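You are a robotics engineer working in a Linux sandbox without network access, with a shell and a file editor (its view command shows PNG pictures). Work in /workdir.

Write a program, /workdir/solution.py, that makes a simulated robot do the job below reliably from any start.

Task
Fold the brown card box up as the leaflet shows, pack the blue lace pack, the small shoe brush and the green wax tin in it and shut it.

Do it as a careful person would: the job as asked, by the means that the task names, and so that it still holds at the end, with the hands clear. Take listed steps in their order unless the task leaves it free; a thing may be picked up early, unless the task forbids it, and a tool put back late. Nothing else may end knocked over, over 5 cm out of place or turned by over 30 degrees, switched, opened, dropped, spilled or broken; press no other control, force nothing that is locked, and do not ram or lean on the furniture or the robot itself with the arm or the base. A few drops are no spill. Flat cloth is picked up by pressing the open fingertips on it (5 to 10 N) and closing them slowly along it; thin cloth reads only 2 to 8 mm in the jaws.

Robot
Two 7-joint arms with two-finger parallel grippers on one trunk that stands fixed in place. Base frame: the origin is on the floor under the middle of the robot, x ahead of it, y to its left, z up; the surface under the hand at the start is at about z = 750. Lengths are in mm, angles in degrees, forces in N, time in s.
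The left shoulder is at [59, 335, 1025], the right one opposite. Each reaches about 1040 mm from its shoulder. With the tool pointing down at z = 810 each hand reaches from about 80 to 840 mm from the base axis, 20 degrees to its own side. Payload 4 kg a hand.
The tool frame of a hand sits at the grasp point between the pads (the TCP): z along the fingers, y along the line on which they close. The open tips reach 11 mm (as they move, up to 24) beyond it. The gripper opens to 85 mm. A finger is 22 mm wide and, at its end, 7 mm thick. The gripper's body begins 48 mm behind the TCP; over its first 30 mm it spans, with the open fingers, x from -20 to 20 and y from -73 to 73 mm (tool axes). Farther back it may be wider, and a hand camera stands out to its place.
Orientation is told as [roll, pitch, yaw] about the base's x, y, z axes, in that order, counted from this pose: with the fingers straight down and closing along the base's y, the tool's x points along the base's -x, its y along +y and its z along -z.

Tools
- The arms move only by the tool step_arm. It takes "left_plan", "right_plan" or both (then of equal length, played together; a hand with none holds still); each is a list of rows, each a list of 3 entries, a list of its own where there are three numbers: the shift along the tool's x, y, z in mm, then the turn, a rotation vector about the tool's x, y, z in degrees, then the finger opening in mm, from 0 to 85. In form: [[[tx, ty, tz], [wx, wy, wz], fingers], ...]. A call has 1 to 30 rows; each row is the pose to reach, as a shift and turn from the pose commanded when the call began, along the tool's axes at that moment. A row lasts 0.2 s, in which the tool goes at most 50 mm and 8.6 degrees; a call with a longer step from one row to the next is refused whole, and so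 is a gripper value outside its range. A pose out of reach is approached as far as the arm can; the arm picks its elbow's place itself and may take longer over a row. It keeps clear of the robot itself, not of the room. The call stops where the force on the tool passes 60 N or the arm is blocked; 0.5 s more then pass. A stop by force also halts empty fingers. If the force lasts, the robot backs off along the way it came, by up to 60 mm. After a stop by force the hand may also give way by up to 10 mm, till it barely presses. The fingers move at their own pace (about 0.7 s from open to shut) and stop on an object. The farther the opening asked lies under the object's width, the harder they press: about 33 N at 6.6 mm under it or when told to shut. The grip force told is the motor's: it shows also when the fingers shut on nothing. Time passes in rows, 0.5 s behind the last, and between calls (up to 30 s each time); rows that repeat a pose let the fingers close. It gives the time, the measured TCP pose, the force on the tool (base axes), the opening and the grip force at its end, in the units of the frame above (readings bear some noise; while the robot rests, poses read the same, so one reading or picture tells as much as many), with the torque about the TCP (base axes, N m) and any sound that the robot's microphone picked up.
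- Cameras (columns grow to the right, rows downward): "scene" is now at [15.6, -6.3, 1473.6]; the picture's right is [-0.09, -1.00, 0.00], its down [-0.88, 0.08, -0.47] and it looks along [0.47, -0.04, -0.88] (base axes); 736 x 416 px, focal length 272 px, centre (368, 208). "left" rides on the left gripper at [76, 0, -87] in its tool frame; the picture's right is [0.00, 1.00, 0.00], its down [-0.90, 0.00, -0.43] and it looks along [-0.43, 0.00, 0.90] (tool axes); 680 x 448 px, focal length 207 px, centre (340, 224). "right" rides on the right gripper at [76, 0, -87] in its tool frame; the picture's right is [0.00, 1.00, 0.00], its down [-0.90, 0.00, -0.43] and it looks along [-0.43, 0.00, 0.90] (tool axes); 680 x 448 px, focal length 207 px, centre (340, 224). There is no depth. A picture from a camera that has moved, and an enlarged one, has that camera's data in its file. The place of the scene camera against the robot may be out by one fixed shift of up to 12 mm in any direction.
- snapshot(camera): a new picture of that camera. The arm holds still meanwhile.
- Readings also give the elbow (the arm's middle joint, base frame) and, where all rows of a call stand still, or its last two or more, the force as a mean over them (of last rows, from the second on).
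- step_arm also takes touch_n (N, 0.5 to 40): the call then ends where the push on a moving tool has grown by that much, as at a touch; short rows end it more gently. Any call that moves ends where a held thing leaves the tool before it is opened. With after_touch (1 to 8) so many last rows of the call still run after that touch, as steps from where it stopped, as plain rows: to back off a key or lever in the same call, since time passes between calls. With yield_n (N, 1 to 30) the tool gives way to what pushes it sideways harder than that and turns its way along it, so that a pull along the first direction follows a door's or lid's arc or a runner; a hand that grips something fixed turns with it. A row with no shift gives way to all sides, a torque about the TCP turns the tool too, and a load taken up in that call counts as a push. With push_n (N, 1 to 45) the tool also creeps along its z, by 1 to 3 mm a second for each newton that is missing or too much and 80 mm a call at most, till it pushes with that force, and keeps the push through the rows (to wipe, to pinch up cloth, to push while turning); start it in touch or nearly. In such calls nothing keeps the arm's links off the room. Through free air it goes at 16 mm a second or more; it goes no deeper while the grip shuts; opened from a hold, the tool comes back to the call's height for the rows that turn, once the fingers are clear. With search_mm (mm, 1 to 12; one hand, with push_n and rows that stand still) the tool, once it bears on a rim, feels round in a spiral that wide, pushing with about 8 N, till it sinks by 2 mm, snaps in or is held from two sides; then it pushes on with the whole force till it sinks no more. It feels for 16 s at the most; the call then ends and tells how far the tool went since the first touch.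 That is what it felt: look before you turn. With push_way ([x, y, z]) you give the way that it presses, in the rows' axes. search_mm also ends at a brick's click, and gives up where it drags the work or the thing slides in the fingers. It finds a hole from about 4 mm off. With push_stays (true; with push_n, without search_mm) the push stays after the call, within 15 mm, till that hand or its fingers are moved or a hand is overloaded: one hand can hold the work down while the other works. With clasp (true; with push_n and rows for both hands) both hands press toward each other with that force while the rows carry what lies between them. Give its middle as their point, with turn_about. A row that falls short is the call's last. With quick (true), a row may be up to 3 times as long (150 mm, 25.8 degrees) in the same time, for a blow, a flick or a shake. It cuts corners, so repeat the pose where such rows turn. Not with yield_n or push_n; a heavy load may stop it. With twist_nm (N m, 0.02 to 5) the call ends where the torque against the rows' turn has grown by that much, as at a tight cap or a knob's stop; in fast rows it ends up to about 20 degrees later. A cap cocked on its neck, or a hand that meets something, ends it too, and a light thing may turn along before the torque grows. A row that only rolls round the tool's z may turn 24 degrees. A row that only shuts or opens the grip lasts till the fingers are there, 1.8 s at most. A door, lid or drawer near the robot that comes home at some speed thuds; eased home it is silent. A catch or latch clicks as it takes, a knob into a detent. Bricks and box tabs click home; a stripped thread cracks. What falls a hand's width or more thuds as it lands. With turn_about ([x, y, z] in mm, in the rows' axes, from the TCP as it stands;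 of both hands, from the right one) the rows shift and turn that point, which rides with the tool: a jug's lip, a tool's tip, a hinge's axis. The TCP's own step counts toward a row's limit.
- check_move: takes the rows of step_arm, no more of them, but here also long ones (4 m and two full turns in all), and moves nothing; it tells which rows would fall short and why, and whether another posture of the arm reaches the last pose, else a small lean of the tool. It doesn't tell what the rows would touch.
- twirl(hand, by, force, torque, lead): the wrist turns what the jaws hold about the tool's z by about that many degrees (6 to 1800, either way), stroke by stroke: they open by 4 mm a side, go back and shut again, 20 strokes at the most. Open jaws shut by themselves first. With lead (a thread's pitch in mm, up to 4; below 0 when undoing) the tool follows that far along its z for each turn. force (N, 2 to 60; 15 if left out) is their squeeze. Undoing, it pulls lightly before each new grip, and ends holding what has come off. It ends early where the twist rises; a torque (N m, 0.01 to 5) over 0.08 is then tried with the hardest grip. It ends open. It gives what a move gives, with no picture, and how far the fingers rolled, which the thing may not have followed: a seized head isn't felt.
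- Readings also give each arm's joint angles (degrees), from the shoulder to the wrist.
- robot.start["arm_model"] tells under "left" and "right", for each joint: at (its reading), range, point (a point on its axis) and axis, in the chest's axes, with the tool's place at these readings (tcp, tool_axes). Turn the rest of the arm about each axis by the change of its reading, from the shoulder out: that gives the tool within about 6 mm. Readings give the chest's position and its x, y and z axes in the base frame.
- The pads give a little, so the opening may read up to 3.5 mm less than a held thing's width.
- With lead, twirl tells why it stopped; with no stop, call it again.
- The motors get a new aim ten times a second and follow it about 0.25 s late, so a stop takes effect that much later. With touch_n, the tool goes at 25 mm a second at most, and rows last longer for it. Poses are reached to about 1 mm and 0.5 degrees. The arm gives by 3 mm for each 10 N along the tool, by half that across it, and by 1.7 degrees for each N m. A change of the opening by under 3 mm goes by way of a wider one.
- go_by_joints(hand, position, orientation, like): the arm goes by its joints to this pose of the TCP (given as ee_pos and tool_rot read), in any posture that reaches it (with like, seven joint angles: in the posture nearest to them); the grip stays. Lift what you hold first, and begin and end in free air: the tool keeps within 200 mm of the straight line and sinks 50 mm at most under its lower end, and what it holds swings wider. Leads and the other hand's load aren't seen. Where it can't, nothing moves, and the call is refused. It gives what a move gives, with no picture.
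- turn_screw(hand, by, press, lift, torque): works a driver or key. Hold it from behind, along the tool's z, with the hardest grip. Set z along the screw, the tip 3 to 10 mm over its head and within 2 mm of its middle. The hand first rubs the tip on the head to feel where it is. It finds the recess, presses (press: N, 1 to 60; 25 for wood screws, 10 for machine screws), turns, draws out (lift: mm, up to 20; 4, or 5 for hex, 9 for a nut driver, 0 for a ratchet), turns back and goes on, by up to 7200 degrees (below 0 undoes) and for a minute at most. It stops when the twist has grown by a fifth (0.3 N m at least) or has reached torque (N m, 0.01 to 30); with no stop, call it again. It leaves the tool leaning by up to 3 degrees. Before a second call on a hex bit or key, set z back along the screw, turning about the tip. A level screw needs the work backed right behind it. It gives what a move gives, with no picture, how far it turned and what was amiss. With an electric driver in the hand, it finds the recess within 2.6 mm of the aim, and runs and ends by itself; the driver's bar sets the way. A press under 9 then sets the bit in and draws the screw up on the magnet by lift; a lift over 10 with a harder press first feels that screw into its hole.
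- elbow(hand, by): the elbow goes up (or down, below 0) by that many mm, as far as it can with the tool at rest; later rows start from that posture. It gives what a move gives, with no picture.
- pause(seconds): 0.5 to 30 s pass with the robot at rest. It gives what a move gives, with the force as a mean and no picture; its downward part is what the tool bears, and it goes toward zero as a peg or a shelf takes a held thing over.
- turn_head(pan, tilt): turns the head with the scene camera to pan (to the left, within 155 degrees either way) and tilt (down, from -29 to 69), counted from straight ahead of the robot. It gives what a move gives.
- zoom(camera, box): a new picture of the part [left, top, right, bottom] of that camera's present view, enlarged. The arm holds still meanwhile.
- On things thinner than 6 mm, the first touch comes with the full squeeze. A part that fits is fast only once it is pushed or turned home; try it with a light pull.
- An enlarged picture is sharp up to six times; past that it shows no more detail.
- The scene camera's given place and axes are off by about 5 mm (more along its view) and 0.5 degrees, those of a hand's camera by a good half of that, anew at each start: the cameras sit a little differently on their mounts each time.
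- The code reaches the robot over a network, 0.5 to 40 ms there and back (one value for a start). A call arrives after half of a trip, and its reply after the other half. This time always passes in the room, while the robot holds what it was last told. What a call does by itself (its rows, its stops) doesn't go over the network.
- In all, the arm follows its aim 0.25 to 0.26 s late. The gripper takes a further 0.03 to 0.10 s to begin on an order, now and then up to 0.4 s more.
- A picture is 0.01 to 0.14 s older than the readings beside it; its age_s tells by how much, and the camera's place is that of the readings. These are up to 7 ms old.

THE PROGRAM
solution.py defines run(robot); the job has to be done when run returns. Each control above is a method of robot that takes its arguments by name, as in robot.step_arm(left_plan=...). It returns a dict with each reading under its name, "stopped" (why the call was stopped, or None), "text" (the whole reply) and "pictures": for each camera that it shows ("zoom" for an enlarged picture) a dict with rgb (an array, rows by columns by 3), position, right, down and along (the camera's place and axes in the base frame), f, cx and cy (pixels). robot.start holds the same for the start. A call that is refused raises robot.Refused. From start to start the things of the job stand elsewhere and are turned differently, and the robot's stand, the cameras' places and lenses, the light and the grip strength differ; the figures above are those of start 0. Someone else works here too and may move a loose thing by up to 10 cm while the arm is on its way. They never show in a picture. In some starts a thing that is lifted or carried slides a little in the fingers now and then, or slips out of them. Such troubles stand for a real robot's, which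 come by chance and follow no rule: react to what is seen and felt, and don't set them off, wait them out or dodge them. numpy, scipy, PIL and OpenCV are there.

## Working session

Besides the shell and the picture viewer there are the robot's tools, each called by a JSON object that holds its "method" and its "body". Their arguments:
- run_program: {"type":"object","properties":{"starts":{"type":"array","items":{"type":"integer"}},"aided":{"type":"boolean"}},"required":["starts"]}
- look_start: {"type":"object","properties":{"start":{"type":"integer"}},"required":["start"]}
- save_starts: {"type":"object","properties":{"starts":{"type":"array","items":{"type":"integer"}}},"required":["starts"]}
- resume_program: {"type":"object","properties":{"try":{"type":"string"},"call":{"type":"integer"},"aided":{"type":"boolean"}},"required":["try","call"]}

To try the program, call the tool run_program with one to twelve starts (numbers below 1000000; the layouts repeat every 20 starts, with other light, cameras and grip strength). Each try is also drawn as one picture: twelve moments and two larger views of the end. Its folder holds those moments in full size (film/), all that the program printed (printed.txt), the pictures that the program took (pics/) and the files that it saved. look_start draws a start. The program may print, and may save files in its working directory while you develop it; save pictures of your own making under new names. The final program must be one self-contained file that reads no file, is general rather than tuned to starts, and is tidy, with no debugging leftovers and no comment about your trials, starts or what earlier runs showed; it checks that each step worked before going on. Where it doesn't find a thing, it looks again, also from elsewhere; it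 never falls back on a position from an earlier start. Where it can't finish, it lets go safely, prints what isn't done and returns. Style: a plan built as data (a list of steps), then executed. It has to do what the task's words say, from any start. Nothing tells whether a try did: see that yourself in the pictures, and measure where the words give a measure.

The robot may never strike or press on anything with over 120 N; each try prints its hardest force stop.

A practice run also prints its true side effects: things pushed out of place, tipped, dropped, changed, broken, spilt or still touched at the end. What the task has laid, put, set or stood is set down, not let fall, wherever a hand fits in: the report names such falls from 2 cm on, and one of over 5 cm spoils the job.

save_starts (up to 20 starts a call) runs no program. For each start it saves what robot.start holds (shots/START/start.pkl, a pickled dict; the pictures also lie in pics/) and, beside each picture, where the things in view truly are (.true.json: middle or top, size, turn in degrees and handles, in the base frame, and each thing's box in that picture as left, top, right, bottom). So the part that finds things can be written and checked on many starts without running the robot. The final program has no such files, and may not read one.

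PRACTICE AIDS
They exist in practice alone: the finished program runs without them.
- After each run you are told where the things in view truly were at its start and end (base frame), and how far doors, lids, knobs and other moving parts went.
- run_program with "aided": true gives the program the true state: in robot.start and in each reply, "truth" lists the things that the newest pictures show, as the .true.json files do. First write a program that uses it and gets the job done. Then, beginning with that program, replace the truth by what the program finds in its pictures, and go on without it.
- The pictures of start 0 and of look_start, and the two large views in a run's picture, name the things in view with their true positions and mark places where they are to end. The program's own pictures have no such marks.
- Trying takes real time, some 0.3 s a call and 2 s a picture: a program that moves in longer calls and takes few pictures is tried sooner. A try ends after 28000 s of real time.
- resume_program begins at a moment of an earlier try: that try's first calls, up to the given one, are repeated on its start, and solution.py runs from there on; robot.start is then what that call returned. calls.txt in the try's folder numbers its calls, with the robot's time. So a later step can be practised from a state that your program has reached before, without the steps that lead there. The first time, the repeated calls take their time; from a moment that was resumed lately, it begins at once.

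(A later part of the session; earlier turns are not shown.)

{"method": "run_program", "body": {"starts": [175,176,177,178,179,180,184,186,188,190,191,193], "aided": true}}

```text
start 175: the program ran to its end; ended at 518 s after 282 calls; force stops 0; side effects: none; picture: runs/041_start175/film.png
truly, at the start (base frame, mm): brown card box middle [425.0, -105.0, 751.0], turned 155.0 degrees; blue lace pack middle [421.0, 231.0, 759.0], turned -81.0 degrees; brown card box inside top [425.0, -107.0, 753.0], turned 155.0 degrees; small shoe brush middle [489.0, 144.0, 760.0], turned 90.0 degrees; green wax tin middle [605.0, 139.0, 760.0], turned 0.0 degrees; brown card box left back ear middle [482.0, -243.0, 751.0], turned to 0.0 degrees (shut 90.0, open 0.0); brown card box left side middle [525.0, -153.0, 751.0], turned to 0.0 degrees (shut 90.0, open 0.0); brown card box back wall middle [382.0, -196.0, 751.0], turned to 0.0 degrees (shut 90.0, open 0.0); brown card box left lid wing middle [430.0, -328.0, 751.0], turned to 0.0 degrees (shut 90.0, open 0.0); brown card box inner wall middle [492.0, 35.0, 751.0], turned to 0.0 degrees (shut 90.0, open 0.0); brown card box wall top middle [480.0, 10.0, 751.0], turned to 0.0 degrees (shut 90.0, open 0.0); brown card box lid middle [341.0, -283.0, 751.0], turned to 0.0 degrees (shut 90.0, open 0.0); brown card box left front ear middle [569.0, -61.0, 751.0], turned to -0.0 degrees (shut 90.0, open 0.0); brown card box right front ear middle [370.0, 35.0, 751.0], turned to -0.0 degrees (shut 90.0, open 0.0); leaflet middle [773.0, -177.0, 883.0], turned -79.0 degrees; brown card box front wall middle [469.0, -14.0, 751.0], turned to -0.0 degrees (shut 90.0, open 0.0)
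truly, at the end (base frame, mm): brown card box middle [429.0, -67.0, 751.0], turned -180.0 degrees; blue lace pack middle [410.0, -42.0, 762.0], turned 1.0 degrees; brown card box inside top [429.0, -68.0, 753.0], turned -180.0 degrees; small shoe brush middle [411.0, -99.0, 763.0], turned -180.0 degrees; green wax tin middle [479.0, -66.0, 763.0], turned 1.0 degrees; brown card box wall top middle [429.0, 7.0, 800.0], turned to 84.4 degrees (shut 90.0, open 0.0); brown card box front wall middle [429.0, 10.0, 776.0], turned to 89.4 degrees (shut 90.0, open 0.0); brown card box lid flap middle [429.0, -1.0, 781.0], turned to 87.2 degrees (shut 90.0, open 0.0); brown card box inner wall middle [429.0, 3.0, 777.0], turned to 94.7 degrees (shut 90.0, open 0.0); brown card box lid middle [429.0, -74.0, 800.0], turned to 92.4 degrees (shut 90.0, open 0.0); brown card box left lid wing middle [510.0, -70.0, 782.0], turned to 93.4 degrees (shut 90.0, open 0.0); brown card box right lid wing middle [348.0, -71.0, 782.0], turned to 94.0 degrees (shut 90.0, open 0.0); brown card box left side middle [516.0, -66.0, 776.0], turned to 89.2 degrees (shut 90.0, open 0.0); brown card box right side middle [343.0, -67.0, 776.0], turned to 90.1 degrees (shut 90.0, open 0.0); brown card box back wall middle [430.0, -144.0, 776.0], turned to 87.4 degrees (shut 90.0, open 0.0); brown card box left back ear middle [489.0, -140.0, 776.0], turned to 89.4 degrees (shut 90.0, open 0.0)
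truly, parts that move: brown card box left back ear turns from 90 (shut) to 0 (open) degrees: 0 at the start, -41.4 to 160.9 on the way, 89.4 at the end; brown card box left side turns from 90 (shut) to 0 (open) degrees: 0 at the start, 0 to 150 on the way, 89.2 at the end; brown card box back wall turns from 90 (shut) to 0 (open) degrees: 0 at the start, -0.9 to 90.6 on the way, 87.4 at the end; brown card box left lid wing turns from 90 (shut) to 0 (open) degrees: 0 at the start, 0 to 172 on the way, 93.4 at the end; brown card box inner wall turns from 90 (shut) to 0 (open) degrees: 0 at the start, 0 to 108.2 on the way, 94.7 at the end; brown card box wall top turns from 90 (shut) to 0 (open) degrees: 0 at the start, 0 to 96.6 on the way, 84.4 at the end; brown card box lid turns from 90 (shut) to 0 (open) degrees: 0 at the start, -0.4 to 92.4 on the way, 92.4 at the end; brown card box left front ear turns from 90 (shut) to 0 (open) degrees: -0 at the start, -41.4 to 153.9 on the way, 89.6 at the end
The box is folded, packed and shut.

start 176: the program ran to its end; ended at 498 s after 267 calls; force stops 0; side effects: none; picture: runs/041_start176/film.png
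truly, at the start (base frame, mm): brown card box middle [436.0, -103.0, 751.0], turned 150.0 degrees; blue lace pack middle [352.0, 171.0, 759.0], turned -145.0 degrees; brown card box inside top [435.0, -105.0, 753.0], turned 150.0 degrees; small shoe brush middle [558.0, 254.0, 760.0], turned -159.0 degrees; green wax tin middle [468.0, 153.0, 760.0], turned 162.0 degrees; brown card box left side middle [532.0, -159.0, 751.0], turned to 0.0 degrees (shut 90.0, open 0.0); brown card box left back ear middle [481.0, -245.0, 751.0], turned to 0.0 degrees (shut 90.0, open 0.0); brown card box back wall middle [385.0, -190.0, 751.0], turned to 0.0 degrees (shut 90.0, open 0.0); brown card box left front ear middle [583.0, -71.0, 751.0], turned to -0.0 degrees (shut 90.0, open 0.0); brown card box left lid wing middle [422.0, -326.0, 751.0], turned to 0.0 degrees (shut 90.0, open 0.0); leaflet middle [762.0, -210.0, 883.0], turned -85.0 degrees; brown card box front wall middle [487.0, -16.0, 751.0], turned to -0.0 degrees (shut 90.0, open 0.0); brown card box lid middle [337.0, -272.0, 751.0], turned to 0.0 degrees (shut 90.0, open 0.0); brown card box wall top middle [501.0, 7.0, 751.0], turned to 0.0 degrees (shut 90.0, open 0.0); brown card box right side middle [341.0, -47.0, 751.0], turned to -0.0 degrees (shut 90.0, open 0.0); brown card box right back ear middle [290.0, -134.0, 751.0], turned to 0.0 degrees (shut 90.0, open 0.0)
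truly, at the end (base frame, mm): brown card box middle [433.0, -68.0, 751.0], turned -180.0 degrees; blue lace pack middle [407.0, -44.0, 762.0], turned -179.0 degrees; brown card box inside top [433.0, -70.0, 753.0], turned -180.0 degrees; small shoe brush middle [408.0, -100.0, 763.0], turned -180.0 degrees; green wax tin middle [478.0, -67.0, 763.0], turned 162.0 degrees; brown card box wall top middle [432.0, 5.0, 800.0], turned to 85.6 degrees (shut 90.0, open 0.0); brown card box lid flap middle [432.0, -3.0, 783.0], turned to 87.8 degrees (shut 90.0, open 0.0); brown card box front wall middle [432.0, 8.0, 776.0], turned to 89.4 degrees (shut 90.0, open 0.0); brown card box inner wall middle [432.0, 1.0, 776.0], turned to 93.5 degrees (shut 90.0, open 0.0); brown card box lid middle [433.0, -76.0, 801.0], turned to 91.6 degrees (shut 90.0, open 0.0); brown card box right lid wing middle [352.0, -73.0, 783.0], turned to 93.5 degrees (shut 90.0, open 0.0); brown card box left side middle [519.0, -68.0, 776.0], turned to 89.1 degrees (shut 90.0, open 0.0); brown card box right side middle [346.0, -69.0, 776.0], turned to 90.2 degrees (shut 90.0, open 0.0); brown card box back wall middle [433.0, -146.0, 776.0], turned to 87.3 degrees (shut 90.0, open 0.0); brown card box left back ear middle [493.0, -142.0, 776.0], turned to 89.4 degrees (shut 90.0, open 0.0); brown card box right back ear middle [373.0, -142.0, 775.0], turned to 89.4 degrees (shut 90.0, open 0.0)
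truly, parts that move: brown card box left side turns from 90 (shut) to 0 (open) degrees: 0 at the start, 0 to 146.8 on the way, 89.1 at the end; brown card box left back ear turns from 90 (shut) to 0 (open) degrees: 0 at the start, -27.9 to 164.8 on the way, 89.4 at the end; brown card box back wall turns from 90 (shut) to 0 (open) degrees: 0 at the start, -0.9 to 90.7 on the way, 87.3 at the end; brown card box left front ear turns from 90 (shut) to 0 (open) degrees: -0 at the start, -27.9 to 152 on the way, 89.6 at the end; brown card box left lid wing turns from 90 (shut) to 0 (open) degrees: 0 at the start, 0 to 172 on the way, 93.7 at the end; brown card box front wall turns from 90 (shut) to 0 (open) degrees: -0 at the start, -0 to 90.6 on the way, 89.4 at the end; brown card box lid turns from 90 (shut) to 0 (open) degrees: 0 at the start, -0.4 to 91.6 on the way, 91.6 at the end; brown card box wall top turns from 90 (shut) to 0 (open) degrees: 0 at the start, 0 to 97.1 on the way, 85.6 at the end
The box is folded, packed and shut.

start 177: the program ran to its end; ended at 495 s after 272 calls; force stops 0; side effects: none; picture: runs/041_start177/film.png
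truly, at the start (base frame, mm): brown card box middle [443.0, -96.0, 751.0], turned 157.0 degrees; blue lace pack middle [426.0, 358.0, 759.0], turned -126.0 degrees; brown card box inside top [442.0, -97.0, 753.0], turned 157.0 degrees; small shoe brush middle [385.0, 159.0, 760.0], turned -179.0 degrees; green wax tin middle [581.0, 169.0, 760.0], turned 143.0 degrees; brown card box inner wall middle [503.0, 47.0, 751.0], turned to 0.0 degrees (shut 90.0, open 0.0); brown card box back wall middle [404.0, -189.0, 751.0], turned to -0.0 degrees (shut 90.0, open 0.0); brown card box left side middle [545.0, -139.0, 751.0], turned to 0.0 degrees (shut 90.0, open 0.0); brown card box front wall middle [482.0, -3.0, 751.0], turned to -0.0 degrees (shut 90.0, open 0.0); brown card box right side middle [341.0, -53.0, 751.0], turned to -0.0 degrees (shut 90.0, open 0.0); brown card box left back ear middle [506.0, -231.0, 751.0], turned to 0.0 degrees (shut 90.0, open 0.0); brown card box wall top middle [493.0, 22.0, 751.0], turned to -0.0 degrees (shut 90.0, open 0.0); brown card box right back ear middle [302.0, -145.0, 751.0], turned to 0.0 degrees (shut 90.0, open 0.0); leaflet middle [716.0, -145.0, 883.0], turned -100.0 degrees; brown card box left front ear middle [585.0, -44.0, 751.0], turned to -0.0 degrees (shut 90.0, open 0.0); brown card box right front ear middle [381.0, 42.0, 751.0], turned to -0.0 degrees (shut 90.0, open 0.0)
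truly, at the end (base frame, mm): brown card box middle [431.0, -71.0, 751.0], turned -180.0 degrees; blue lace pack middle [408.0, -47.0, 762.0], turned -180.0 degrees; brown card box inside top [431.0, -73.0, 753.0], turned -180.0 degrees; small shoe brush middle [409.0, -101.0, 763.0], turned -180.0 degrees; green wax tin middle [477.0, -71.0, 763.0], turned 144.0 degrees; brown card box wall top middle [430.0, 2.0, 800.0], turned to 86.1 degrees (shut 90.0, open 0.0); brown card box front wall middle [430.0, 6.0, 776.0], turned to 89.4 degrees (shut 90.0, open 0.0); brown card box inner wall middle [430.0, -2.0, 776.0], turned to 93.0 degrees (shut 90.0, open 0.0); brown card box lid flap middle [430.0, -6.0, 778.0], turned to 86.5 degrees (shut 90.0, open 0.0); brown card box lid middle [431.0, -78.0, 799.0], turned to 93.2 degrees (shut 90.0, open 0.0); brown card box right lid wing middle [350.0, -76.0, 780.0], turned to 93.2 degrees (shut 90.0, open 0.0); brown card box left lid wing middle [511.0, -75.0, 780.0], turned to 93.9 degrees (shut 90.0, open 0.0); brown card box right side middle [344.0, -72.0, 776.0], turned to 90.2 degrees (shut 90.0, open 0.0); brown card box left side middle [517.0, -71.0, 776.0], turned to 89.3 degrees (shut 90.0, open 0.0); brown card box back wall middle [431.0, -149.0, 776.0], turned to 87.4 degrees (shut 90.0, open 0.0); brown card box right back ear middle [371.0, -145.0, 775.0], turned to 89.4 degrees (shut 90.0, open 0.0)
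truly, parts that move: brown card box inner wall turns from 90 (shut) to 0 (open) degrees: 0 at the start, 0 to 109.9 on the way, 93 at the end; brown card box back wall turns from 90 (shut) to 0 (open) degrees: -0 at the start, -0.9 to 90.7 on the way, 87.4 at the end; brown card box left side turns from 90 (shut) to 0 (open) degrees: 0 at the start, 0 to 146.8 on the way, 89.3 at the end; brown card box front wall turns from 90 (shut) to 0 (open) degrees: -0 at the start, -0 to 90.6 on the way, 89.4 at the end; brown card box right side turns from 90 (shut) to 0 (open) degrees: -0 at the start, -0 to 156.2 on the way, 90.2 at the end; brown card box left back ear turns from 90 (shut) to 0 (open) degrees: 0 at the start, -27.9 to 160.9 on the way, 89.5 at the end; brown card box wall top turns from 90 (shut) to 0 (open) degrees: -0 at the start, -0 to 97.1 on the way, 86.1 at the end; brown card box right back ear turns from 90 (shut) to 0 (open) degrees: 0 at the start, -63.5 to 164 on the way, 89.4 at the end
The box is folded, packed and shut.

start 178: the program ran to its end; ended at 522 s after 284 calls; force stops 0; side effects: none; picture: runs/041_start178/film.png
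truly, at the start (base frame, mm): brown card box middle [424.0, -24.0, 751.0], turned 157.0 degrees; blue lace pack middle [472.0, 258.0, 759.0], turned -44.0 degrees; brown card box inside top [424.0, -26.0, 753.0], turned 157.0 degrees; small shoe brush middle [329.0, 233.0, 760.0], turned 139.0 degrees; green wax tin middle [624.0, 203.0, 760.0], turned -164.0 degrees; brown card box left side middle [527.0, -66.0, 751.0], turned to 0.0 degrees (shut 90.0, open 0.0); brown card box back wall middle [386.0, -117.0, 751.0], turned to 0.0 degrees (shut 90.0, open 0.0); brown card box left back ear middle [488.0, -159.0, 751.0], turned to 0.0 degrees (shut 90.0, open 0.0); brown card box front wall middle [463.0, 69.0, 751.0], turned to -0.0 degrees (shut 90.0, open 0.0); brown card box left front ear middle [566.0, 28.0, 751.0], turned to -0.0 degrees (shut 90.0, open 0.0); brown card box right side middle [322.0, 18.0, 751.0], turned to -0.0 degrees (shut 90.0, open 0.0); brown card box wall top middle [474.0, 94.0, 751.0], turned to 0.0 degrees (shut 90.0, open 0.0); brown card box right back ear middle [284.0, -74.0, 751.0], turned to 0.0 degrees (shut 90.0, open 0.0); brown card box lid middle [349.0, -205.0, 751.0], turned to 0.0 degrees (shut 90.0, open 0.0); brown card box left lid wing middle [441.0, -247.0, 751.0], turned to 0.0 degrees (shut 90.0, open 0.0); brown card box inner wall middle [484.0, 119.0, 751.0], turned to 0.0 degrees (shut 90.0, open 0.0)
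truly, at the end (base frame, mm): brown card box middle [429.0, -68.0, 751.0], turned -180.0 degrees; small shoe brush middle [401.0, -106.0, 763.0], turned 180.0 degrees; green wax tin middle [470.0, -65.0, 763.0], turned -167.0 degrees; brown card box wall top middle [429.0, 6.0, 800.0], turned to 87.1 degrees (shut 90.0, open 0.0); brown card box front wall middle [429.0, 9.0, 776.0], turned to 89.4 degrees (shut 90.0, open 0.0); brown card box inner wall middle [429.0, 2.0, 776.0], turned to 92.0 degrees (shut 90.0, open 0.0); brown card box lid flap middle [429.0, -3.0, 778.0], turned to 86.4 degrees (shut 90.0, open 0.0); brown card box lid middle [429.0, -75.0, 799.0], turned to 93.2 degrees (shut 90.0, open 0.0); brown card box left lid wing middle [510.0, -72.0, 780.0], turned to 94.3 degrees (shut 90.0, open 0.0); brown card box right lid wing middle [349.0, -72.0, 780.0], turned to 94.1 degrees (shut 90.0, open 0.0); brown card box left side middle [516.0, -68.0, 776.0], turned to 89.3 degrees (shut 90.0, open 0.0); brown card box right side middle [343.0, -68.0, 776.0], turned to 90.0 degrees (shut 90.0, open 0.0); brown card box back wall middle [429.0, -146.0, 776.0], turned to 87.4 degrees (shut 90.0, open 0.0); brown card box left back ear middle [489.0, -141.0, 776.0], turned to 89.4 degrees (shut 90.0, open 0.0); brown card box right back ear middle [370.0, -141.0, 775.0], turned to 89.4 degrees (shut 90.0, open 0.0); leaflet middle [747.0, -145.0, 883.0], turned -96.0 degrees
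truly, parts that move: brown card box left side turns from 90 (shut) to 0 (open) degrees: 0 at the start, 0 to 148.3 on the way, 89.3 at the end; brown card box back wall turns from 90 (shut) to 0 (open) degrees: 0 at the start, -1 to 90.7 on the way, 87.4 at the end; brown card box left back ear turns from 90 (shut) to 0 (open) degrees: 0 at the start, -34.2 to 159.4 on the way, 89.4 at the end; brown card box front wall turns from 90 (shut) to 0 (open) degrees: -0 at the start, -0 to 90.6 on the way, 89.4 at the end; brown card box left front ear turns from 90 (shut) to 0 (open) degrees: -0 at the start, -34.3 to 153.6 on the way, 89.6 at the end; brown card box right side turns from 90 (shut) to 0 (open) degrees: -0 at the start, -0 to 157 on the way, 90 at the end; brown card box wall top turns from 90 (shut) to 0 (open) degrees: 0 at the start, 0 to 97.1 on the way, 87.1 at the end; brown card box right back ear turns from 90 (shut) to 0 (open) degrees: 0 at the start, -66.1 to 164.3 on the way, 89.4 at the end
Trying to pack the green wax tin: the green wax tin is not between the fingers.
Trying to pack the green wax tin: not in place in the box: green wax tin.
The box is folded, packed and shut.

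start 179: the program ran to its end; ended at 559 s after 294 calls; force stops 0; side effects: none; picture: runs/041_start179/film.png
truly, at the start (base frame, mm): brown card box middle [345.0, 40.0, 751.0], turned -174.0 degrees; blue lace pack middle [588.0, 339.0, 759.0], turned 80.0 degrees; brown card box inside top [345.0, 39.0, 753.0], turned -174.0 degrees; small shoe brush middle [451.0, 329.0, 760.0], turned -86.0 degrees; green wax tin middle [347.0, 337.0, 760.0], turned 41.0 degrees; brown card box back wall middle [356.0, -60.0, 751.0], turned to -0.0 degrees (shut 90.0, open 0.0); brown card box left side middle [455.0, 52.0, 751.0], turned to 0.0 degrees (shut 90.0, open 0.0); brown card box left back ear middle [466.0, -47.0, 751.0], turned to 0.0 degrees (shut 90.0, open 0.0); brown card box right side middle [235.0, 28.0, 751.0], turned to 0.0 degrees (shut 90.0, open 0.0); brown card box front wall middle [334.0, 141.0, 751.0], turned to -0.0 degrees (shut 90.0, open 0.0); brown card box right back ear middle [246.0, -71.0, 751.0], turned to 0.0 degrees (shut 90.0, open 0.0); brown card box lid middle [366.0, -155.0, 751.0], turned to 0.0 degrees (shut 90.0, open 0.0); brown card box left front ear middle [444.0, 154.0, 751.0], turned to -0.0 degrees (shut 90.0, open 0.0); brown card box left lid wing middle [466.0, -147.0, 751.0], turned to 0.0 degrees (shut 90.0, open 0.0); brown card box wall top middle [331.0, 168.0, 751.0], turned to -0.0 degrees (shut 90.0, open 0.0); brown card box inner wall middle [328.0, 195.0, 751.0], turned to 0.0 degrees (shut 90.0, open 0.0)
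truly, at the end (base frame, mm): brown card box middle [421.0, -71.0, 751.0], turned 180.0 degrees; green wax tin middle [467.0, -72.0, 763.0], turned 41.0 degrees; brown card box wall top middle [422.0, 2.0, 800.0], turned to 86.7 degrees (shut 90.0, open 0.0); brown card box front wall middle [422.0, 6.0, 776.0], turned to 89.4 degrees (shut 90.0, open 0.0); brown card box lid flap middle [422.0, -6.0, 780.0], turned to 87.1 degrees (shut 90.0, open 0.0); brown card box inner wall middle [422.0, -2.0, 776.0], turned to 92.4 degrees (shut 90.0, open 0.0); brown card box lid middle [421.0, -78.0, 800.0], turned to 92.5 degrees (shut 90.0, open 0.0); brown card box right lid wing middle [341.0, -75.0, 781.0], turned to 94.9 degrees (shut 90.0, open 0.0); brown card box left lid wing middle [502.0, -76.0, 781.0], turned to 93.8 degrees (shut 90.0, open 0.0); brown card box right side middle [335.0, -71.0, 776.0], turned to 89.3 degrees (shut 90.0, open 0.0); brown card box left side middle [508.0, -72.0, 776.0], turned to 89.2 degrees (shut 90.0, open 0.0); leaflet middle [668.0, -4.0, 883.0], turned -86.0 degrees; brown card box back wall middle [421.0, -149.0, 776.0], turned to 87.4 degrees (shut 90.0, open 0.0); brass lace tip middle [298.0, -585.0, 753.0], turned -90.0 degrees
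truly, parts that move: brown card box back wall turns from 90 (shut) to 0 (open) degrees: -0 at the start, -0.7 to 90.6 on the way, 87.4 at the end; brown card box left side turns from 90 (shut) to 0 (open) degrees: 0 at the start, 0 to 146.7 on the way, 89.2 at the end; brown card box left back ear turns from 90 (shut) to 0 (open) degrees: 0 at the start, -27.9 to 157.8 on the way, 89.4 at the end; brown card box right side turns from 90 (shut) to 0 (open) degrees: 0 at the start, 0 to 151.8 on the way, 89.3 at the end; brown card box front wall turns from 90 (shut) to 0 (open) degrees: -0 at the start, -0 to 90.8 on the way, 89.4 at the end; brown card box right back ear turns from 90 (shut) to 0 (open) degrees: 0 at the start, -48.4 to 160.9 on the way, 89.4 at the end; brown card box lid turns from 90 (shut) to 0 (open) degrees: 0 at the start, -0.9 to 92.5 on the way, 92.5 at the end; brown card box left front ear turns from 90 (shut) to 0 (open) degrees: -0 at the start, -27.9 to 154.1 on the way, 89.6 at the end
Trying to fold the near wing in: the near wing stands at only 86 degrees.
The box is folded, packed and shut.

start 180: the program ran to its end; ended at 482 s after 267 calls; force stops 0; side effects: none; picture: runs/041_start180/film.png
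truly, at the start (base frame, mm): brown card box middle [478.0, -141.0, 751.0], turned 169.0 degrees; blue lace pack middle [572.0, 273.0, 759.0], turned 110.0 degrees; brown card box inside top [478.0, -143.0, 753.0], turned 169.0 degrees; small shoe brush middle [479.0, 139.0, 760.0], turned -42.0 degrees; green wax tin middle [315.0, 201.0, 760.0], turned 30.0 degrees; brown card box back wall middle [460.0, -240.0, 751.0], turned to -0.0 degrees (shut 90.0, open 0.0); brown card box left side middle [587.0, -161.0, 751.0], turned to 0.0 degrees (shut 90.0, open 0.0); brown card box left back ear middle [568.0, -260.0, 751.0], turned to 0.0 degrees (shut 90.0, open 0.0); brown card box front wall middle [497.0, -42.0, 751.0], turned to -0.0 degrees (shut 90.0, open 0.0); brown card box right side middle [370.0, -120.0, 751.0], turned to 0.0 degrees (shut 90.0, open 0.0); brown card box lid middle [442.0, -334.0, 751.0], turned to 0.0 degrees (shut 90.0, open 0.0); brown card box right back ear middle [351.0, -219.0, 751.0], turned to 0.0 degrees (shut 90.0, open 0.0); brown card box left front ear middle [606.0, -61.0, 751.0], turned to -0.0 degrees (shut 90.0, open 0.0); brown card box left lid wing middle [540.0, -355.0, 751.0], turned to 0.0 degrees (shut 90.0, open 0.0); brown card box wall top middle [502.0, -15.0, 751.0], turned to -0.0 degrees (shut 90.0, open 0.0); brown card box inner wall middle [507.0, 12.0, 751.0], turned to 0.0 degrees (shut 90.0, open 0.0)
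truly, at the end (base frame, mm): brown card box middle [433.0, -72.0, 751.0], turned -180.0 degrees; blue lace pack middle [407.0, -48.0, 762.0], turned -180.0 degrees; brown card box inside top [433.0, -74.0, 753.0], turned -180.0 degrees; small shoe brush middle [412.0, -103.0, 763.0], turned 0.0 degrees; green wax tin middle [480.0, -71.0, 763.0], turned 30.0 degrees; brown card box wall top middle [432.0, 1.0, 800.0], turned to 88.7 degrees (shut 90.0, open 0.0); brown card box front wall middle [432.0, 5.0, 776.0], turned to 89.4 degrees (shut 90.0, open 0.0); brown card box lid flap middle [432.0, -7.0, 782.0], turned to 87.6 degrees (shut 90.0, open 0.0); brown card box inner wall middle [432.0, -3.0, 776.0], turned to 90.5 degrees (shut 90.0, open 0.0); brown card box right front ear middle [375.0, 1.0, 776.0], turned to 89.6 degrees (shut 90.0, open 0.0); brown card box lid middle [433.0, -79.0, 801.0], turned to 91.8 degrees (shut 90.0, open 0.0); brown card box left lid wing middle [513.0, -76.0, 782.0], turned to 94.1 degrees (shut 90.0, open 0.0); brown card box right lid wing middle [352.0, -77.0, 782.0], turned to 94.0 degrees (shut 90.0, open 0.0); brown card box left side middle [520.0, -72.0, 776.0], turned to 89.2 degrees (shut 90.0, open 0.0); brown card box right side middle [346.0, -73.0, 776.0], turned to 89.9 degrees (shut 90.0, open 0.0); brown card box back wall middle [433.0, -150.0, 776.0], turned to 87.3 degrees (shut 90.0, open 0.0)
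truly, parts that move: brown card box back wall turns from 90 (shut) to 0 (open) degrees: -0 at the start, -0.6 to 90.6 on the way, 87.3 at the end; brown card box left side turns from 90 (shut) to 0 (open) degrees: 0 at the start, 0 to 146.6 on the way, 89.2 at the end; brown card box left back ear turns from 90 (shut) to 0 (open) degrees: 0 at the start, -27.9 to 162.4 on the way, 89.4 at the end; brown card box front wall turns from 90 (shut) to 0 (open) degrees: -0 at the start, -0 to 90.6 on the way, 89.4 at the end; brown card box right side turns from 90 (shut) to 0 (open) degrees: 0 at the start, 0 to 153.7 on the way, 89.9 at the end; brown card box lid turns from 90 (shut) to 0 (open) degrees: 0 at the start, -0.4 to 91.8 on the way, 91.8 at the end; brown card box right back ear turns from 90 (shut) to 0 (open) degrees: 0 at the start, -55.1 to 160.5 on the way, 89.4 at the end; brown card box left front ear turns from 90 (shut) to 0 (open) degrees: -0 at the start, -27.9 to 151 on the way, 89.6 at the end
The box is folded, packed and shut.

start 184: the program ran to its end; ended at 493 s after 271 calls; force stops 0; side effects: none; picture: runs/041_start184/film.png
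truly, at the start (base frame, mm): brown card box middle [326.0, -141.0, 751.0], turned 173.0 degrees; blue lace pack middle [246.0, 98.0, 759.0], turned 113.0 degrees; brown card box inside top [326.0, -142.0, 753.0], turned 173.0 degrees; small shoe brush middle [328.0, 204.0, 760.0], turned -164.0 degrees; green wax tin middle [476.0, 186.0, 760.0], turned -77.0 degrees; leaflet middle [685.0, -54.0, 883.0], turned -92.0 degrees; brown card box left front ear middle [448.0, -52.0, 751.0], turned to -0.0 degrees (shut 90.0, open 0.0); brown card box left side middle [436.0, -154.0, 751.0], turned to 0.0 degrees (shut 90.0, open 0.0); brown card box left back ear middle [423.0, -254.0, 751.0], turned to 0.0 degrees (shut 90.0, open 0.0); brown card box front wall middle [338.0, -41.0, 751.0], turned to -0.0 degrees (shut 90.0, open 0.0); brown card box wall top middle [342.0, -13.0, 751.0], turned to -0.0 degrees (shut 90.0, open 0.0); brown card box inner wall middle [345.0, 13.0, 751.0], turned to 0.0 degrees (shut 90.0, open 0.0); brown card box back wall middle [314.0, -241.0, 751.0], turned to -0.0 degrees (shut 90.0, open 0.0); brown card box left lid wing middle [401.0, -351.0, 751.0], turned to 0.0 degrees (shut 90.0, open 0.0); brown card box right front ear middle [229.0, -25.0, 751.0], turned to -0.0 degrees (shut 90.0, open 0.0); brown card box right side middle [216.0, -127.0, 751.0], turned to 0.0 degrees (shut 90.0, open 0.0)
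truly, at the end (base frame, mm): brown card box middle [429.0, -80.0, 751.0], turned -179.0 degrees; blue lace pack middle [406.0, -58.0, 762.0], turned -179.0 degrees; brown card box inside top [429.0, -81.0, 753.0], turned -179.0 degrees; small shoe brush middle [409.0, -113.0, 763.0], turned -179.0 degrees; green wax tin middle [474.0, -78.0, 763.0], turned -76.0 degrees; brown card box wall top middle [429.0, -6.0, 800.0], turned to 86.2 degrees (shut 90.0, open 0.0); brown card box front wall middle [429.0, -3.0, 776.0], turned to 89.4 degrees (shut 90.0, open 0.0); brown card box lid flap middle [429.0, -15.0, 782.0], turned to 87.5 degrees (shut 90.0, open 0.0); brown card box inner wall middle [429.0, -10.0, 776.0], turned to 92.9 degrees (shut 90.0, open 0.0); brown card box right front ear middle [371.0, -7.0, 776.0], turned to 89.6 degrees (shut 90.0, open 0.0); brown card box lid middle [429.0, -87.0, 800.0], turned to 92.0 degrees (shut 90.0, open 0.0); brown card box right lid wing middle [349.0, -84.0, 782.0], turned to 93.5 degrees (shut 90.0, open 0.0); brown card box left side middle [516.0, -79.0, 776.0], turned to 89.1 degrees (shut 90.0, open 0.0); brown card box right side middle [343.0, -81.0, 776.0], turned to 89.8 degrees (shut 90.0, open 0.0); brown card box back wall middle [430.0, -158.0, 776.0], turned to 87.3 degrees (shut 90.0, open 0.0); brown card box left back ear middle [490.0, -153.0, 776.0], turned to 89.4 degrees (shut 90.0, open 0.0)
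truly, parts that move: brown card box left front ear turns from 90 (shut) to 0 (open) degrees: -0 at the start, -28 to 153.3 on the way, 89.6 at the end; brown card box left side turns from 90 (shut) to 0 (open) degrees: 0 at the start, 0 to 146.8 on the way, 89.1 at the end; brown card box left back ear turns from 90 (shut) to 0 (open) degrees: 0 at the start, -28 to 158.8 on the way, 89.4 at the end; brown card box front wall turns from 90 (shut) to 0 (open) degrees: -0 at the start, -0 to 90.6 on the way, 89.4 at the end; brown card box wall top turns from 90 (shut) to 0 (open) degrees: -0 at the start, -0 to 97.3 on the way, 86.2 at the end; brown card box inner wall turns from 90 (shut) to 0 (open) degrees: 0 at the start, 0 to 108.6 on the way, 92.9 at the end; brown card box back wall turns from 90 (shut) to 0 (open) degrees: -0 at the start, -0.9 to 90.6 on the way, 87.3 at the end; brown card box left lid wing turns from 90 (shut) to 0 (open) degrees: 0 at the start, -0.1 to 172 on the way, 94.1 at the end
The box is folded, packed and shut.

start 186: the program ran to its end; ended at 497 s after 271 calls; force stops 0; side effects: none; picture: runs/041_start186/film.png
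truly, at the start (base frame, mm): brown card box middle [379.0, -95.0, 751.0], turned -148.0 degrees; blue lace pack middle [467.0, 269.0, 759.0], turned -88.0 degrees; brown card box inside top [380.0, -96.0, 753.0], turned -148.0 degrees; small shoe brush middle [576.0, 180.0, 760.0], turned 27.0 degrees; green wax tin middle [555.0, 284.0, 760.0], turned -43.0 degrees; leaflet middle [714.0, -126.0, 883.0], turned -79.0 degrees; brown card box left back ear middle [525.0, -122.0, 751.0], turned to 0.0 degrees (shut 90.0, open 0.0); brown card box left side middle [473.0, -36.0, 751.0], turned to 0.0 degrees (shut 90.0, open 0.0); brown card box left lid wing middle [569.0, -211.0, 751.0], turned to 0.0 degrees (shut 90.0, open 0.0); brown card box back wall middle [432.0, -180.0, 751.0], turned to -0.0 degrees (shut 90.0, open 0.0); brown card box lid middle [482.0, -262.0, 751.0], turned to 0.0 degrees (shut 90.0, open 0.0); brown card box left front ear middle [419.0, 51.0, 751.0], turned to -0.0 degrees (shut 90.0, open 0.0); brown card box front wall middle [326.0, -9.0, 751.0], turned to -0.0 degrees (shut 90.0, open 0.0); brown card box lid flap middle [530.0, -339.0, 751.0], turned to 0.0 degrees (shut 90.0, open 0.0); brown card box right back ear middle [338.0, -238.0, 751.0], turned to 0.0 degrees (shut 90.0, open 0.0); brown card box wall top middle [311.0, 14.0, 751.0], turned to -0.0 degrees (shut 90.0, open 0.0)
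truly, at the end (base frame, mm): brown card box middle [427.0, -67.0, 751.0], turned -179.0 degrees; blue lace pack middle [404.0, -44.0, 762.0], turned -179.0 degrees; small shoe brush middle [407.0, -101.0, 763.0], turned 2.0 degrees; green wax tin middle [471.0, -63.0, 763.0], turned -42.0 degrees; brown card box wall top middle [425.0, 6.0, 800.0], turned to 87.4 degrees (shut 90.0, open 0.0); brown card box front wall middle [425.0, 9.0, 776.0], turned to 89.4 degrees (shut 90.0, open 0.0); brown card box lid flap middle [425.0, -2.0, 780.0], turned to 87.1 degrees (shut 90.0, open 0.0); brown card box inner wall middle [425.0, 2.0, 776.0], turned to 91.7 degrees (shut 90.0, open 0.0); brown card box right front ear middle [368.0, 5.0, 775.0], turned to 89.6 degrees (shut 90.0, open 0.0); brown card box lid middle [427.0, -74.0, 800.0], turned to 92.5 degrees (shut 90.0, open 0.0); brown card box left lid wing middle [508.0, -69.0, 781.0], turned to 93.2 degrees (shut 90.0, open 0.0); brown card box right lid wing middle [346.0, -73.0, 781.0], turned to 93.8 degrees (shut 90.0, open 0.0); brown card box left side middle [514.0, -65.0, 776.0], turned to 89.2 degrees (shut 90.0, open 0.0); brown card box right side middle [340.0, -69.0, 776.0], turned to 90.1 degrees (shut 90.0, open 0.0); brown card box back wall middle [429.0, -145.0, 776.0], turned to 87.4 degrees (shut 90.0, open 0.0); brown card box right back ear middle [369.0, -142.0, 775.0], turned to 89.4 degrees (shut 90.0, open 0.0)
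truly, parts that move: brown card box left back ear turns from 90 (shut) to 0 (open) degrees: 0 at the start, -38.1 to 159.6 on the way, 89.4 at the end; brown card box left side turns from 90 (shut) to 0 (open) degrees: 0 at the start, 0 to 149.2 on the way, 89.2 at the end; brown card box left lid wing turns from 90 (shut) to 0 (open) degrees: 0 at the start, -0.1 to 172 on the way, 93.2 at the end; brown card box back wall turns from 90 (shut) to 0 (open) degrees: -0 at the start, -1 to 90.6 on the way, 87.4 at the end; brown card box lid turns from 90 (shut) to 0 (open) degrees: 0 at the start, -0.3 to 92.5 on the way, 92.5 at the end; brown card box left front ear turns from 90 (shut) to 0 (open) degrees: -0 at the start, -38.2 to 152.7 on the way, 89.6 at the end; brown card box front wall turns from 90 (shut) to 0 (open) degrees: -0 at the start, -0 to 90.6 on the way, 89.4 at the end; brown card box lid flap turns from 90 (shut) to 0 (open) degrees: 0 at the start, 0 to 104.3 on the way, 87.1 at the end
The box is folded, packed and shut.

start 188: the program ran to its end; ended at 548 s after 291 calls; force stops 0; side effects: none; picture: runs/041_start188/film.png
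truly, at the start (base frame, mm): brown card box middle [451.0, -60.0, 751.0], turned -179.0 degrees; blue lace pack middle [413.0, 253.0, 759.0], turned 87.0 degrees; brown card box inside top [451.0, -62.0, 753.0], turned -179.0 degrees; small shoe brush middle [543.0, 218.0, 760.0], turned -24.0 degrees; green wax tin middle [257.0, 79.0, 760.0], turned 103.0 degrees; brown card box back wall middle [452.0, -161.0, 751.0], turned to -0.0 degrees (shut 90.0, open 0.0); brown card box right side middle [340.0, -62.0, 751.0], turned to 0.0 degrees (shut 90.0, open 0.0); brown card box left side middle [561.0, -58.0, 751.0], turned to 0.0 degrees (shut 90.0, open 0.0); brown card box right back ear middle [342.0, -162.0, 751.0], turned to 0.0 degrees (shut 90.0, open 0.0); brown card box left back ear middle [563.0, -159.0, 751.0], turned to 0.0 degrees (shut 90.0, open 0.0); brown card box front wall middle [449.0, 41.0, 751.0], turned to -0.0 degrees (shut 90.0, open 0.0); brown card box lid middle [454.0, -256.0, 751.0], turned to 0.0 degrees (shut 90.0, open 0.0); brown card box wall top middle [449.0, 68.0, 751.0], turned to -0.0 degrees (shut 90.0, open 0.0); leaflet middle [721.0, -65.0, 883.0], turned -82.0 degrees; brown card box right front ear middle [339.0, 41.0, 751.0], turned to -0.0 degrees (shut 90.0, open 0.0); brown card box left front ear middle [560.0, 44.0, 751.0], turned to -0.0 degrees (shut 90.0, open 0.0)
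truly, at the end (base frame, mm): brown card box middle [427.0, -130.0, 751.0], turned -179.0 degrees; blue lace pack middle [406.0, -106.0, 762.0], turned 0.0 degrees; small shoe brush middle [408.0, -163.0, 763.0], turned 1.0 degrees; green wax tin middle [472.0, -128.0, 763.0], turned 105.0 degrees; brown card box wall top middle [426.0, -57.0, 800.0], turned to 84.6 degrees (shut 90.0, open 0.0); brown card box front wall middle [426.0, -53.0, 776.0], turned to 89.4 degrees (shut 90.0, open 0.0); brown card box lid flap middle [426.0, -65.0, 782.0], turned to 87.7 degrees (shut 90.0, open 0.0); brown card box inner wall middle [426.0, -60.0, 777.0], turned to 94.5 degrees (shut 90.0, open 0.0); brown card box right front ear middle [369.0, -57.0, 776.0], turned to 89.6 degrees (shut 90.0, open 0.0); brown card box lid middle [427.0, -137.0, 801.0], turned to 91.8 degrees (shut 90.0, open 0.0); brown card box left lid wing middle [508.0, -133.0, 782.0], turned to 94.1 degrees (shut 90.0, open 0.0); brown card box right lid wing middle [347.0, -135.0, 782.0], turned to 94.6 degrees (shut 90.0, open 0.0); brown card box left side middle [514.0, -129.0, 776.0], turned to 89.1 degrees (shut 90.0, open 0.0); brown card box right side middle [341.0, -131.0, 776.0], turned to 89.8 degrees (shut 90.0, open 0.0); brown card box back wall middle [428.0, -208.0, 776.0], turned to 87.3 degrees (shut 90.0, open 0.0); brown card box right back ear middle [369.0, -204.0, 776.0], turned to 89.4 degrees (shut 90.0, open 0.0)
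truly, parts that move: brown card box back wall turns from 90 (shut) to 0 (open) degrees: -0 at the start, -0.8 to 90.7 on the way, 87.3 at the end; brown card box right side turns from 90 (shut) to 0 (open) degrees: 0 at the start, 0 to 154 on the way, 89.8 at the end; brown card box left side turns from 90 (shut) to 0 (open) degrees: 0 at the start, 0 to 145.9 on the way, 89.1 at the end; brown card box right back ear turns from 90 (shut) to 0 (open) degrees: 0 at the start, -56.1 to 161.7 on the way, 89.4 at the end; brown card box left back ear turns from 90 (shut) to 0 (open) degrees: 0 at the start, -27 to 164.4 on the way, 89.4 at the end; brown card box front wall turns from 90 (shut) to 0 (open) degrees: -0 at the start, -0 to 90.6 on the way, 89.4 at the end; brown card box lid turns from 90 (shut) to 0 (open) degrees: 0 at the start, -0.4 to 91.8 on the way, 91.8 at the end; brown card box wall top turns from 90 (shut) to 0 (open) degrees: -0 at the start, -0 to 96.7 on the way, 84.6 at the end
Trying to pack the green wax tin: the green wax tin is not between the fingers.
Trying to pack the green wax tin: not in place in the box: green wax tin.
The box is folded, packed and shut.

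start 190: the program ran to its end; ended at 527 s after 288 calls; force stops 0; side effects: none; picture: runs/041_start190/film.png
truly, at the start (base frame, mm): brown card box middle [396.0, -54.0, 751.0], turned -162.0 degrees; blue lace pack middle [295.0, 223.0, 759.0], turned -127.0 degrees; brown card box inside top [396.0, -55.0, 753.0], turned -162.0 degrees; small shoe brush middle [424.0, 278.0, 760.0], turned 52.0 degrees; green wax tin middle [581.0, 261.0, 760.0], turned -177.0 degrees; brown card box left side middle [501.0, -19.0, 751.0], turned to 0.0 degrees (shut 90.0, open 0.0); brown card box left back ear middle [532.0, -115.0, 751.0], turned to 0.0 degrees (shut 90.0, open 0.0); brown card box back wall middle [427.0, -149.0, 751.0], turned to -0.0 degrees (shut 90.0, open 0.0); brown card box left front ear middle [469.0, 78.0, 751.0], turned to -0.0 degrees (shut 90.0, open 0.0); brown card box front wall middle [364.0, 42.0, 751.0], turned to -0.0 degrees (shut 90.0, open 0.0); brown card box wall top middle [356.0, 68.0, 751.0], turned to -0.0 degrees (shut 90.0, open 0.0); leaflet middle [709.0, -73.0, 883.0], turned -94.0 degrees; brown card box right side middle [290.0, -88.0, 751.0], turned to 0.0 degrees (shut 90.0, open 0.0); brown card box inner wall middle [347.0, 94.0, 751.0], turned to -0.0 degrees (shut 90.0, open 0.0); brown card box left lid wing middle [553.0, -212.0, 751.0], turned to 0.0 degrees (shut 90.0, open 0.0); brown card box right back ear middle [322.0, -183.0, 751.0], turned to 0.0 degrees (shut 90.0, open 0.0)
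truly, at the end (base frame, mm): brown card box middle [431.0, -70.0, 751.0], turned 180.0 degrees; blue lace pack middle [405.0, -44.0, 762.0], turned 179.0 degrees; small shoe brush middle [407.0, -101.0, 763.0], turned 0.0 degrees; green wax tin middle [474.0, -70.0, 763.0], turned -170.0 degrees; brown card box wall top middle [432.0, 4.0, 800.0], turned to 88.7 degrees (shut 90.0, open 0.0); brown card box front wall middle [432.0, 7.0, 776.0], turned to 89.4 degrees (shut 90.0, open 0.0); brown card box lid flap middle [432.0, -4.0, 780.0], turned to 87.0 degrees (shut 90.0, open 0.0); brown card box inner wall middle [432.0, 0.0, 776.0], turned to 90.5 degrees (shut 90.0, open 0.0); brown card box lid middle [431.0, -77.0, 799.0], turned to 92.6 degrees (shut 90.0, open 0.0); brown card box right lid wing middle [350.0, -73.0, 781.0], turned to 91.1 degrees (shut 90.0, open 0.0); brown card box right side middle [345.0, -69.0, 776.0], turned to 90.2 degrees (shut 90.0, open 0.0); brown card box left side middle [518.0, -70.0, 776.0], turned to 89.2 degrees (shut 90.0, open 0.0); brown card box back wall middle [431.0, -147.0, 776.0], turned to 87.4 degrees (shut 90.0, open 0.0); brown card box right back ear middle [371.0, -143.0, 775.0], turned to 89.5 degrees (shut 90.0, open 0.0); leaflet middle [709.0, -73.0, 883.0], turned -94.0 degrees; brass lace tip middle [348.0, -635.0, 753.0], turned -90.0 degrees
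truly, parts that move: brown card box left side turns from 90 (shut) to 0 (open) degrees: 0 at the start, 0 to 150.1 on the way, 89.2 at the end; brown card box left back ear turns from 90 (shut) to 0 (open) degrees: 0 at the start, -41.8 to 159.9 on the way, 89.4 at the end; brown card box back wall turns from 90 (shut) to 0 (open) degrees: -0 at the start, -0.6 to 90.6 on the way, 87.4 at the end; brown card box left front ear turns from 90 (shut) to 0 (open) degrees: -0 at the start, -41.9 to 153.9 on the way, 89.6 at the end; brown card box front wall turns from 90 (shut) to 0 (open) degrees: -0 at the start, -0 to 90.7 on the way, 89.4 at the end; brown card box wall top turns from 90 (shut) to 0 (open) degrees: -0 at the start, -0 to 96.8 on the way, 88.7 at the end; brown card box right side turns from 90 (shut) to 0 (open) degrees: 0 at the start, 0 to 154.4 on the way, 90.2 at the end; brown card box inner wall turns from 90 (shut) to 0 (open) degrees: -0 at the start, -0 to 108.5 on the way, 90.5 at the end
Trying to pack the green wax tin: the green wax tin is not between the fingers.
Trying to pack the green wax tin: not in place in the box: green wax tin.
The box is folded, packed and shut.

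start 191: the program ran to its end; ended at 498 s after 272 calls; force stops 0; side effects: none; picture: runs/041_start191/film.png
truly, at the start (base frame, mm): brown card box middle [367.0, -48.0, 751.0], turned 170.0 degrees; blue lace pack middle [336.0, 278.0, 759.0], turned -133.0 degrees; brown card box inside top [367.0, -50.0, 753.0], turned 170.0 degrees; small shoe brush middle [441.0, 290.0, 760.0], turned 68.0 degrees; green wax tin middle [547.0, 185.0, 760.0], turned -114.0 degrees; brown card box front wall middle [385.0, 51.0, 751.0], turned to -0.0 degrees (shut 90.0, open 0.0); brown card box left side middle [476.0, -67.0, 751.0], turned to 0.0 degrees (shut 90.0, open 0.0); brown card box back wall middle [350.0, -147.0, 751.0], turned to -0.0 degrees (shut 90.0, open 0.0); brown card box right side middle [258.0, -29.0, 751.0], turned to 0.0 degrees (shut 90.0, open 0.0); brown card box wall top middle [389.0, 78.0, 751.0], turned to -0.0 degrees (shut 90.0, open 0.0); brown card box left front ear middle [494.0, 34.0, 751.0], turned to -0.0 degrees (shut 90.0, open 0.0); brown card box inner wall middle [394.0, 105.0, 751.0], turned to 0.0 degrees (shut 90.0, open 0.0); brown card box left back ear middle [459.0, -166.0, 751.0], turned to 0.0 degrees (shut 90.0, open 0.0); brown card box right front ear middle [276.0, 72.0, 751.0], turned to -0.0 degrees (shut 90.0, open 0.0); brown card box right back ear middle [241.0, -128.0, 751.0], turned to 0.0 degrees (shut 90.0, open 0.0); brown card box lid middle [333.0, -241.0, 751.0], turned to 0.0 degrees (shut 90.0, open 0.0)
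truly, at the end (base frame, mm): brown card box middle [427.0, -69.0, 751.0], turned 180.0 degrees; blue lace pack middle [403.0, -47.0, 762.0], turned -180.0 degrees; brown card box inside top [427.0, -71.0, 753.0], turned 180.0 degrees; small shoe brush middle [402.0, -103.0, 763.0], turned 0.0 degrees; green wax tin middle [471.0, -68.0, 763.0], turned -116.0 degrees; brown card box wall top middle [427.0, 4.0, 800.0], turned to 85.6 degrees (shut 90.0, open 0.0); brown card box front wall middle [427.0, 7.0, 776.0], turned to 89.4 degrees (shut 90.0, open 0.0); brown card box lid flap middle [427.0, -4.0, 779.0], turned to 86.8 degrees (shut 90.0, open 0.0); brown card box inner wall middle [427.0, 0.0, 776.0], turned to 93.5 degrees (shut 90.0, open 0.0); brown card box lid middle [427.0, -77.0, 799.0], turned to 92.9 degrees (shut 90.0, open 0.0); brown card box right lid wing middle [346.0, -73.0, 781.0], turned to 93.9 degrees (shut 90.0, open 0.0); brown card box left lid wing middle [507.0, -74.0, 781.0], turned to 94.0 degrees (shut 90.0, open 0.0); brown card box right side middle [340.0, -69.0, 776.0], turned to 90.2 degrees (shut 90.0, open 0.0); brown card box left side middle [513.0, -70.0, 776.0], turned to 89.3 degrees (shut 90.0, open 0.0); brown card box back wall middle [426.0, -147.0, 776.0], turned to 87.4 degrees (shut 90.0, open 0.0); brown card box right back ear middle [367.0, -143.0, 775.0], turned to 89.4 degrees (shut 90.0, open 0.0)
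truly, parts that move: brown card box front wall turns from 90 (shut) to 0 (open) degrees: -0 at the start, -0 to 90.6 on the way, 89.4 at the end; brown card box left side turns from 90 (shut) to 0 (open) degrees: 0 at the start, 0 to 146.7 on the way, 89.3 at the end; brown card box back wall turns from 90 (shut) to 0 (open) degrees: -0 at the start, -1 to 90.6 on the way, 87.4 at the end; brown card box right side turns from 90 (shut) to 0 (open) degrees: 0 at the start, 0 to 157.6 on the way, 90.2 at the end; brown card box wall top turns from 90 (shut) to 0 (open) degrees: -0 at the start, -0 to 96.9 on the way, 85.6 at the end; brown card box left front ear turns from 90 (shut) to 0 (open) degrees: -0 at the start, -27.9 to 154.6 on the way, 89.6 at the end; brown card box inner wall turns from 90 (shut) to 0 (open) degrees: 0 at the start, 0 to 108.2 on the way, 93.5 at the end; brown card box left back ear turns from 90 (shut) to 0 (open) degrees: 0 at the start, -27.9 to 160.7 on the way, 89.5 at the end
The box is folded, packed and shut.

start 193: the program ran to its end; ended at 490 s after 268 calls; force stops 0; side effects: none; picture: runs/041_start193/film.png
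truly, at the start (base frame, mm): brown card box middle [457.0, -134.0, 751.0], turned 134.0 degrees; blue lace pack middle [392.0, 86.0, 759.0], turned -172.0 degrees; brown card box inside top [455.0, -135.0, 753.0], turned 134.0 degrees; small shoe brush middle [427.0, 232.0, 760.0], turned -120.0 degrees; green wax tin middle [520.0, 91.0, 760.0], turned -97.0 degrees; brown card box left side middle [534.0, -213.0, 751.0], turned to 0.0 degrees (shut 90.0, open 0.0); brown card box left front ear middle [607.0, -141.0, 751.0], turned to -0.0 degrees (shut 90.0, open 0.0); brown card box left back ear middle [462.0, -283.0, 751.0], turned to 0.0 degrees (shut 90.0, open 0.0); brown card box front wall middle [529.0, -64.0, 751.0], turned to -0.0 degrees (shut 90.0, open 0.0); brown card box back wall middle [385.0, -205.0, 751.0], turned to 0.0 degrees (shut 90.0, open 0.0); brown card box wall top middle [548.0, -44.0, 751.0], turned to 0.0 degrees (shut 90.0, open 0.0); leaflet middle [756.0, -187.0, 883.0], turned -93.0 degrees; brown card box inner wall middle [567.0, -25.0, 751.0], turned to 0.0 degrees (shut 90.0, open 0.0); brown card box right side middle [379.0, -55.0, 751.0], turned to -0.0 degrees (shut 90.0, open 0.0); brown card box left lid wing middle [385.0, -345.0, 751.0], turned to 0.0 degrees (shut 90.0, open 0.0); brown card box right front ear middle [452.0, 17.0, 751.0], turned to -0.0 degrees (shut 90.0, open 0.0)
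truly, at the end (base frame, mm): brown card box middle [430.0, -69.0, 751.0], turned 180.0 degrees; blue lace pack middle [407.0, -43.0, 762.0], turned 180.0 degrees; brown card box inside top [430.0, -70.0, 753.0], turned 180.0 degrees; small shoe brush middle [405.0, -103.0, 763.0], turned 180.0 degrees; green wax tin middle [473.0, -68.0, 763.0], turned -98.0 degrees; brown card box wall top middle [430.0, 5.0, 800.0], turned to 85.5 degrees (shut 90.0, open 0.0); brown card box front wall middle [430.0, 8.0, 776.0], turned to 89.4 degrees (shut 90.0, open 0.0); brown card box lid flap middle [430.0, -3.0, 780.0], turned to 87.1 degrees (shut 90.0, open 0.0); brown card box inner wall middle [430.0, 1.0, 776.0], turned to 93.6 degrees (shut 90.0, open 0.0); brown card box lid middle [430.0, -76.0, 800.0], turned to 92.5 degrees (shut 90.0, open 0.0); brown card box left lid wing middle [511.0, -73.0, 781.0], turned to 93.9 degrees (shut 90.0, open 0.0); brown card box right lid wing middle [349.0, -72.0, 781.0], turned to 93.9 degrees (shut 90.0, open 0.0); brown card box left side middle [517.0, -69.0, 776.0], turned to 89.2 degrees (shut 90.0, open 0.0); brown card box right side middle [344.0, -68.0, 776.0], turned to 90.2 degrees (shut 90.0, open 0.0); brown card box back wall middle [430.0, -146.0, 776.0], turned to 87.4 degrees (shut 90.0, open 0.0); brown card box left back ear middle [490.0, -142.0, 776.0], turned to 89.5 degrees (shut 90.0, open 0.0)
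truly, parts that move: brown card box left side turns from 90 (shut) to 0 (open) degrees: 0 at the start, 0 to 145.6 on the way, 89.2 at the end; brown card box left front ear turns from 90 (shut) to 0 (open) degrees: -0 at the start, -26.2 to 149.7 on the way, 89.6 at the end; brown card box left back ear turns from 90 (shut) to 0 (open) degrees: 0 at the start, -26.2 to 164.2 on the way, 89.5 at the end; brown card box front wall turns from 90 (shut) to 0 (open) degrees: -0 at the start, -0 to 90.6 on the way, 89.4 at the end; brown card box back wall turns from 90 (shut) to 0 (open) degrees: 0 at the start, -1 to 90.7 on the way, 87.4 at the end; brown card box wall top turns from 90 (shut) to 0 (open) degrees: 0 at the start, 0 to 97.1 on the way, 85.5 at the end; brown card box inner wall turns from 90 (shut) to 0 (open) degrees: 0 at the start, 0 to 109.2 on the way, 93.6 at the end; brown card box right side turns from 90 (shut) to 0 (open) degrees: -0 at the start, -0 to 157.8 on the way, 90.2 at the end
The box is folded, packed and shut.
```

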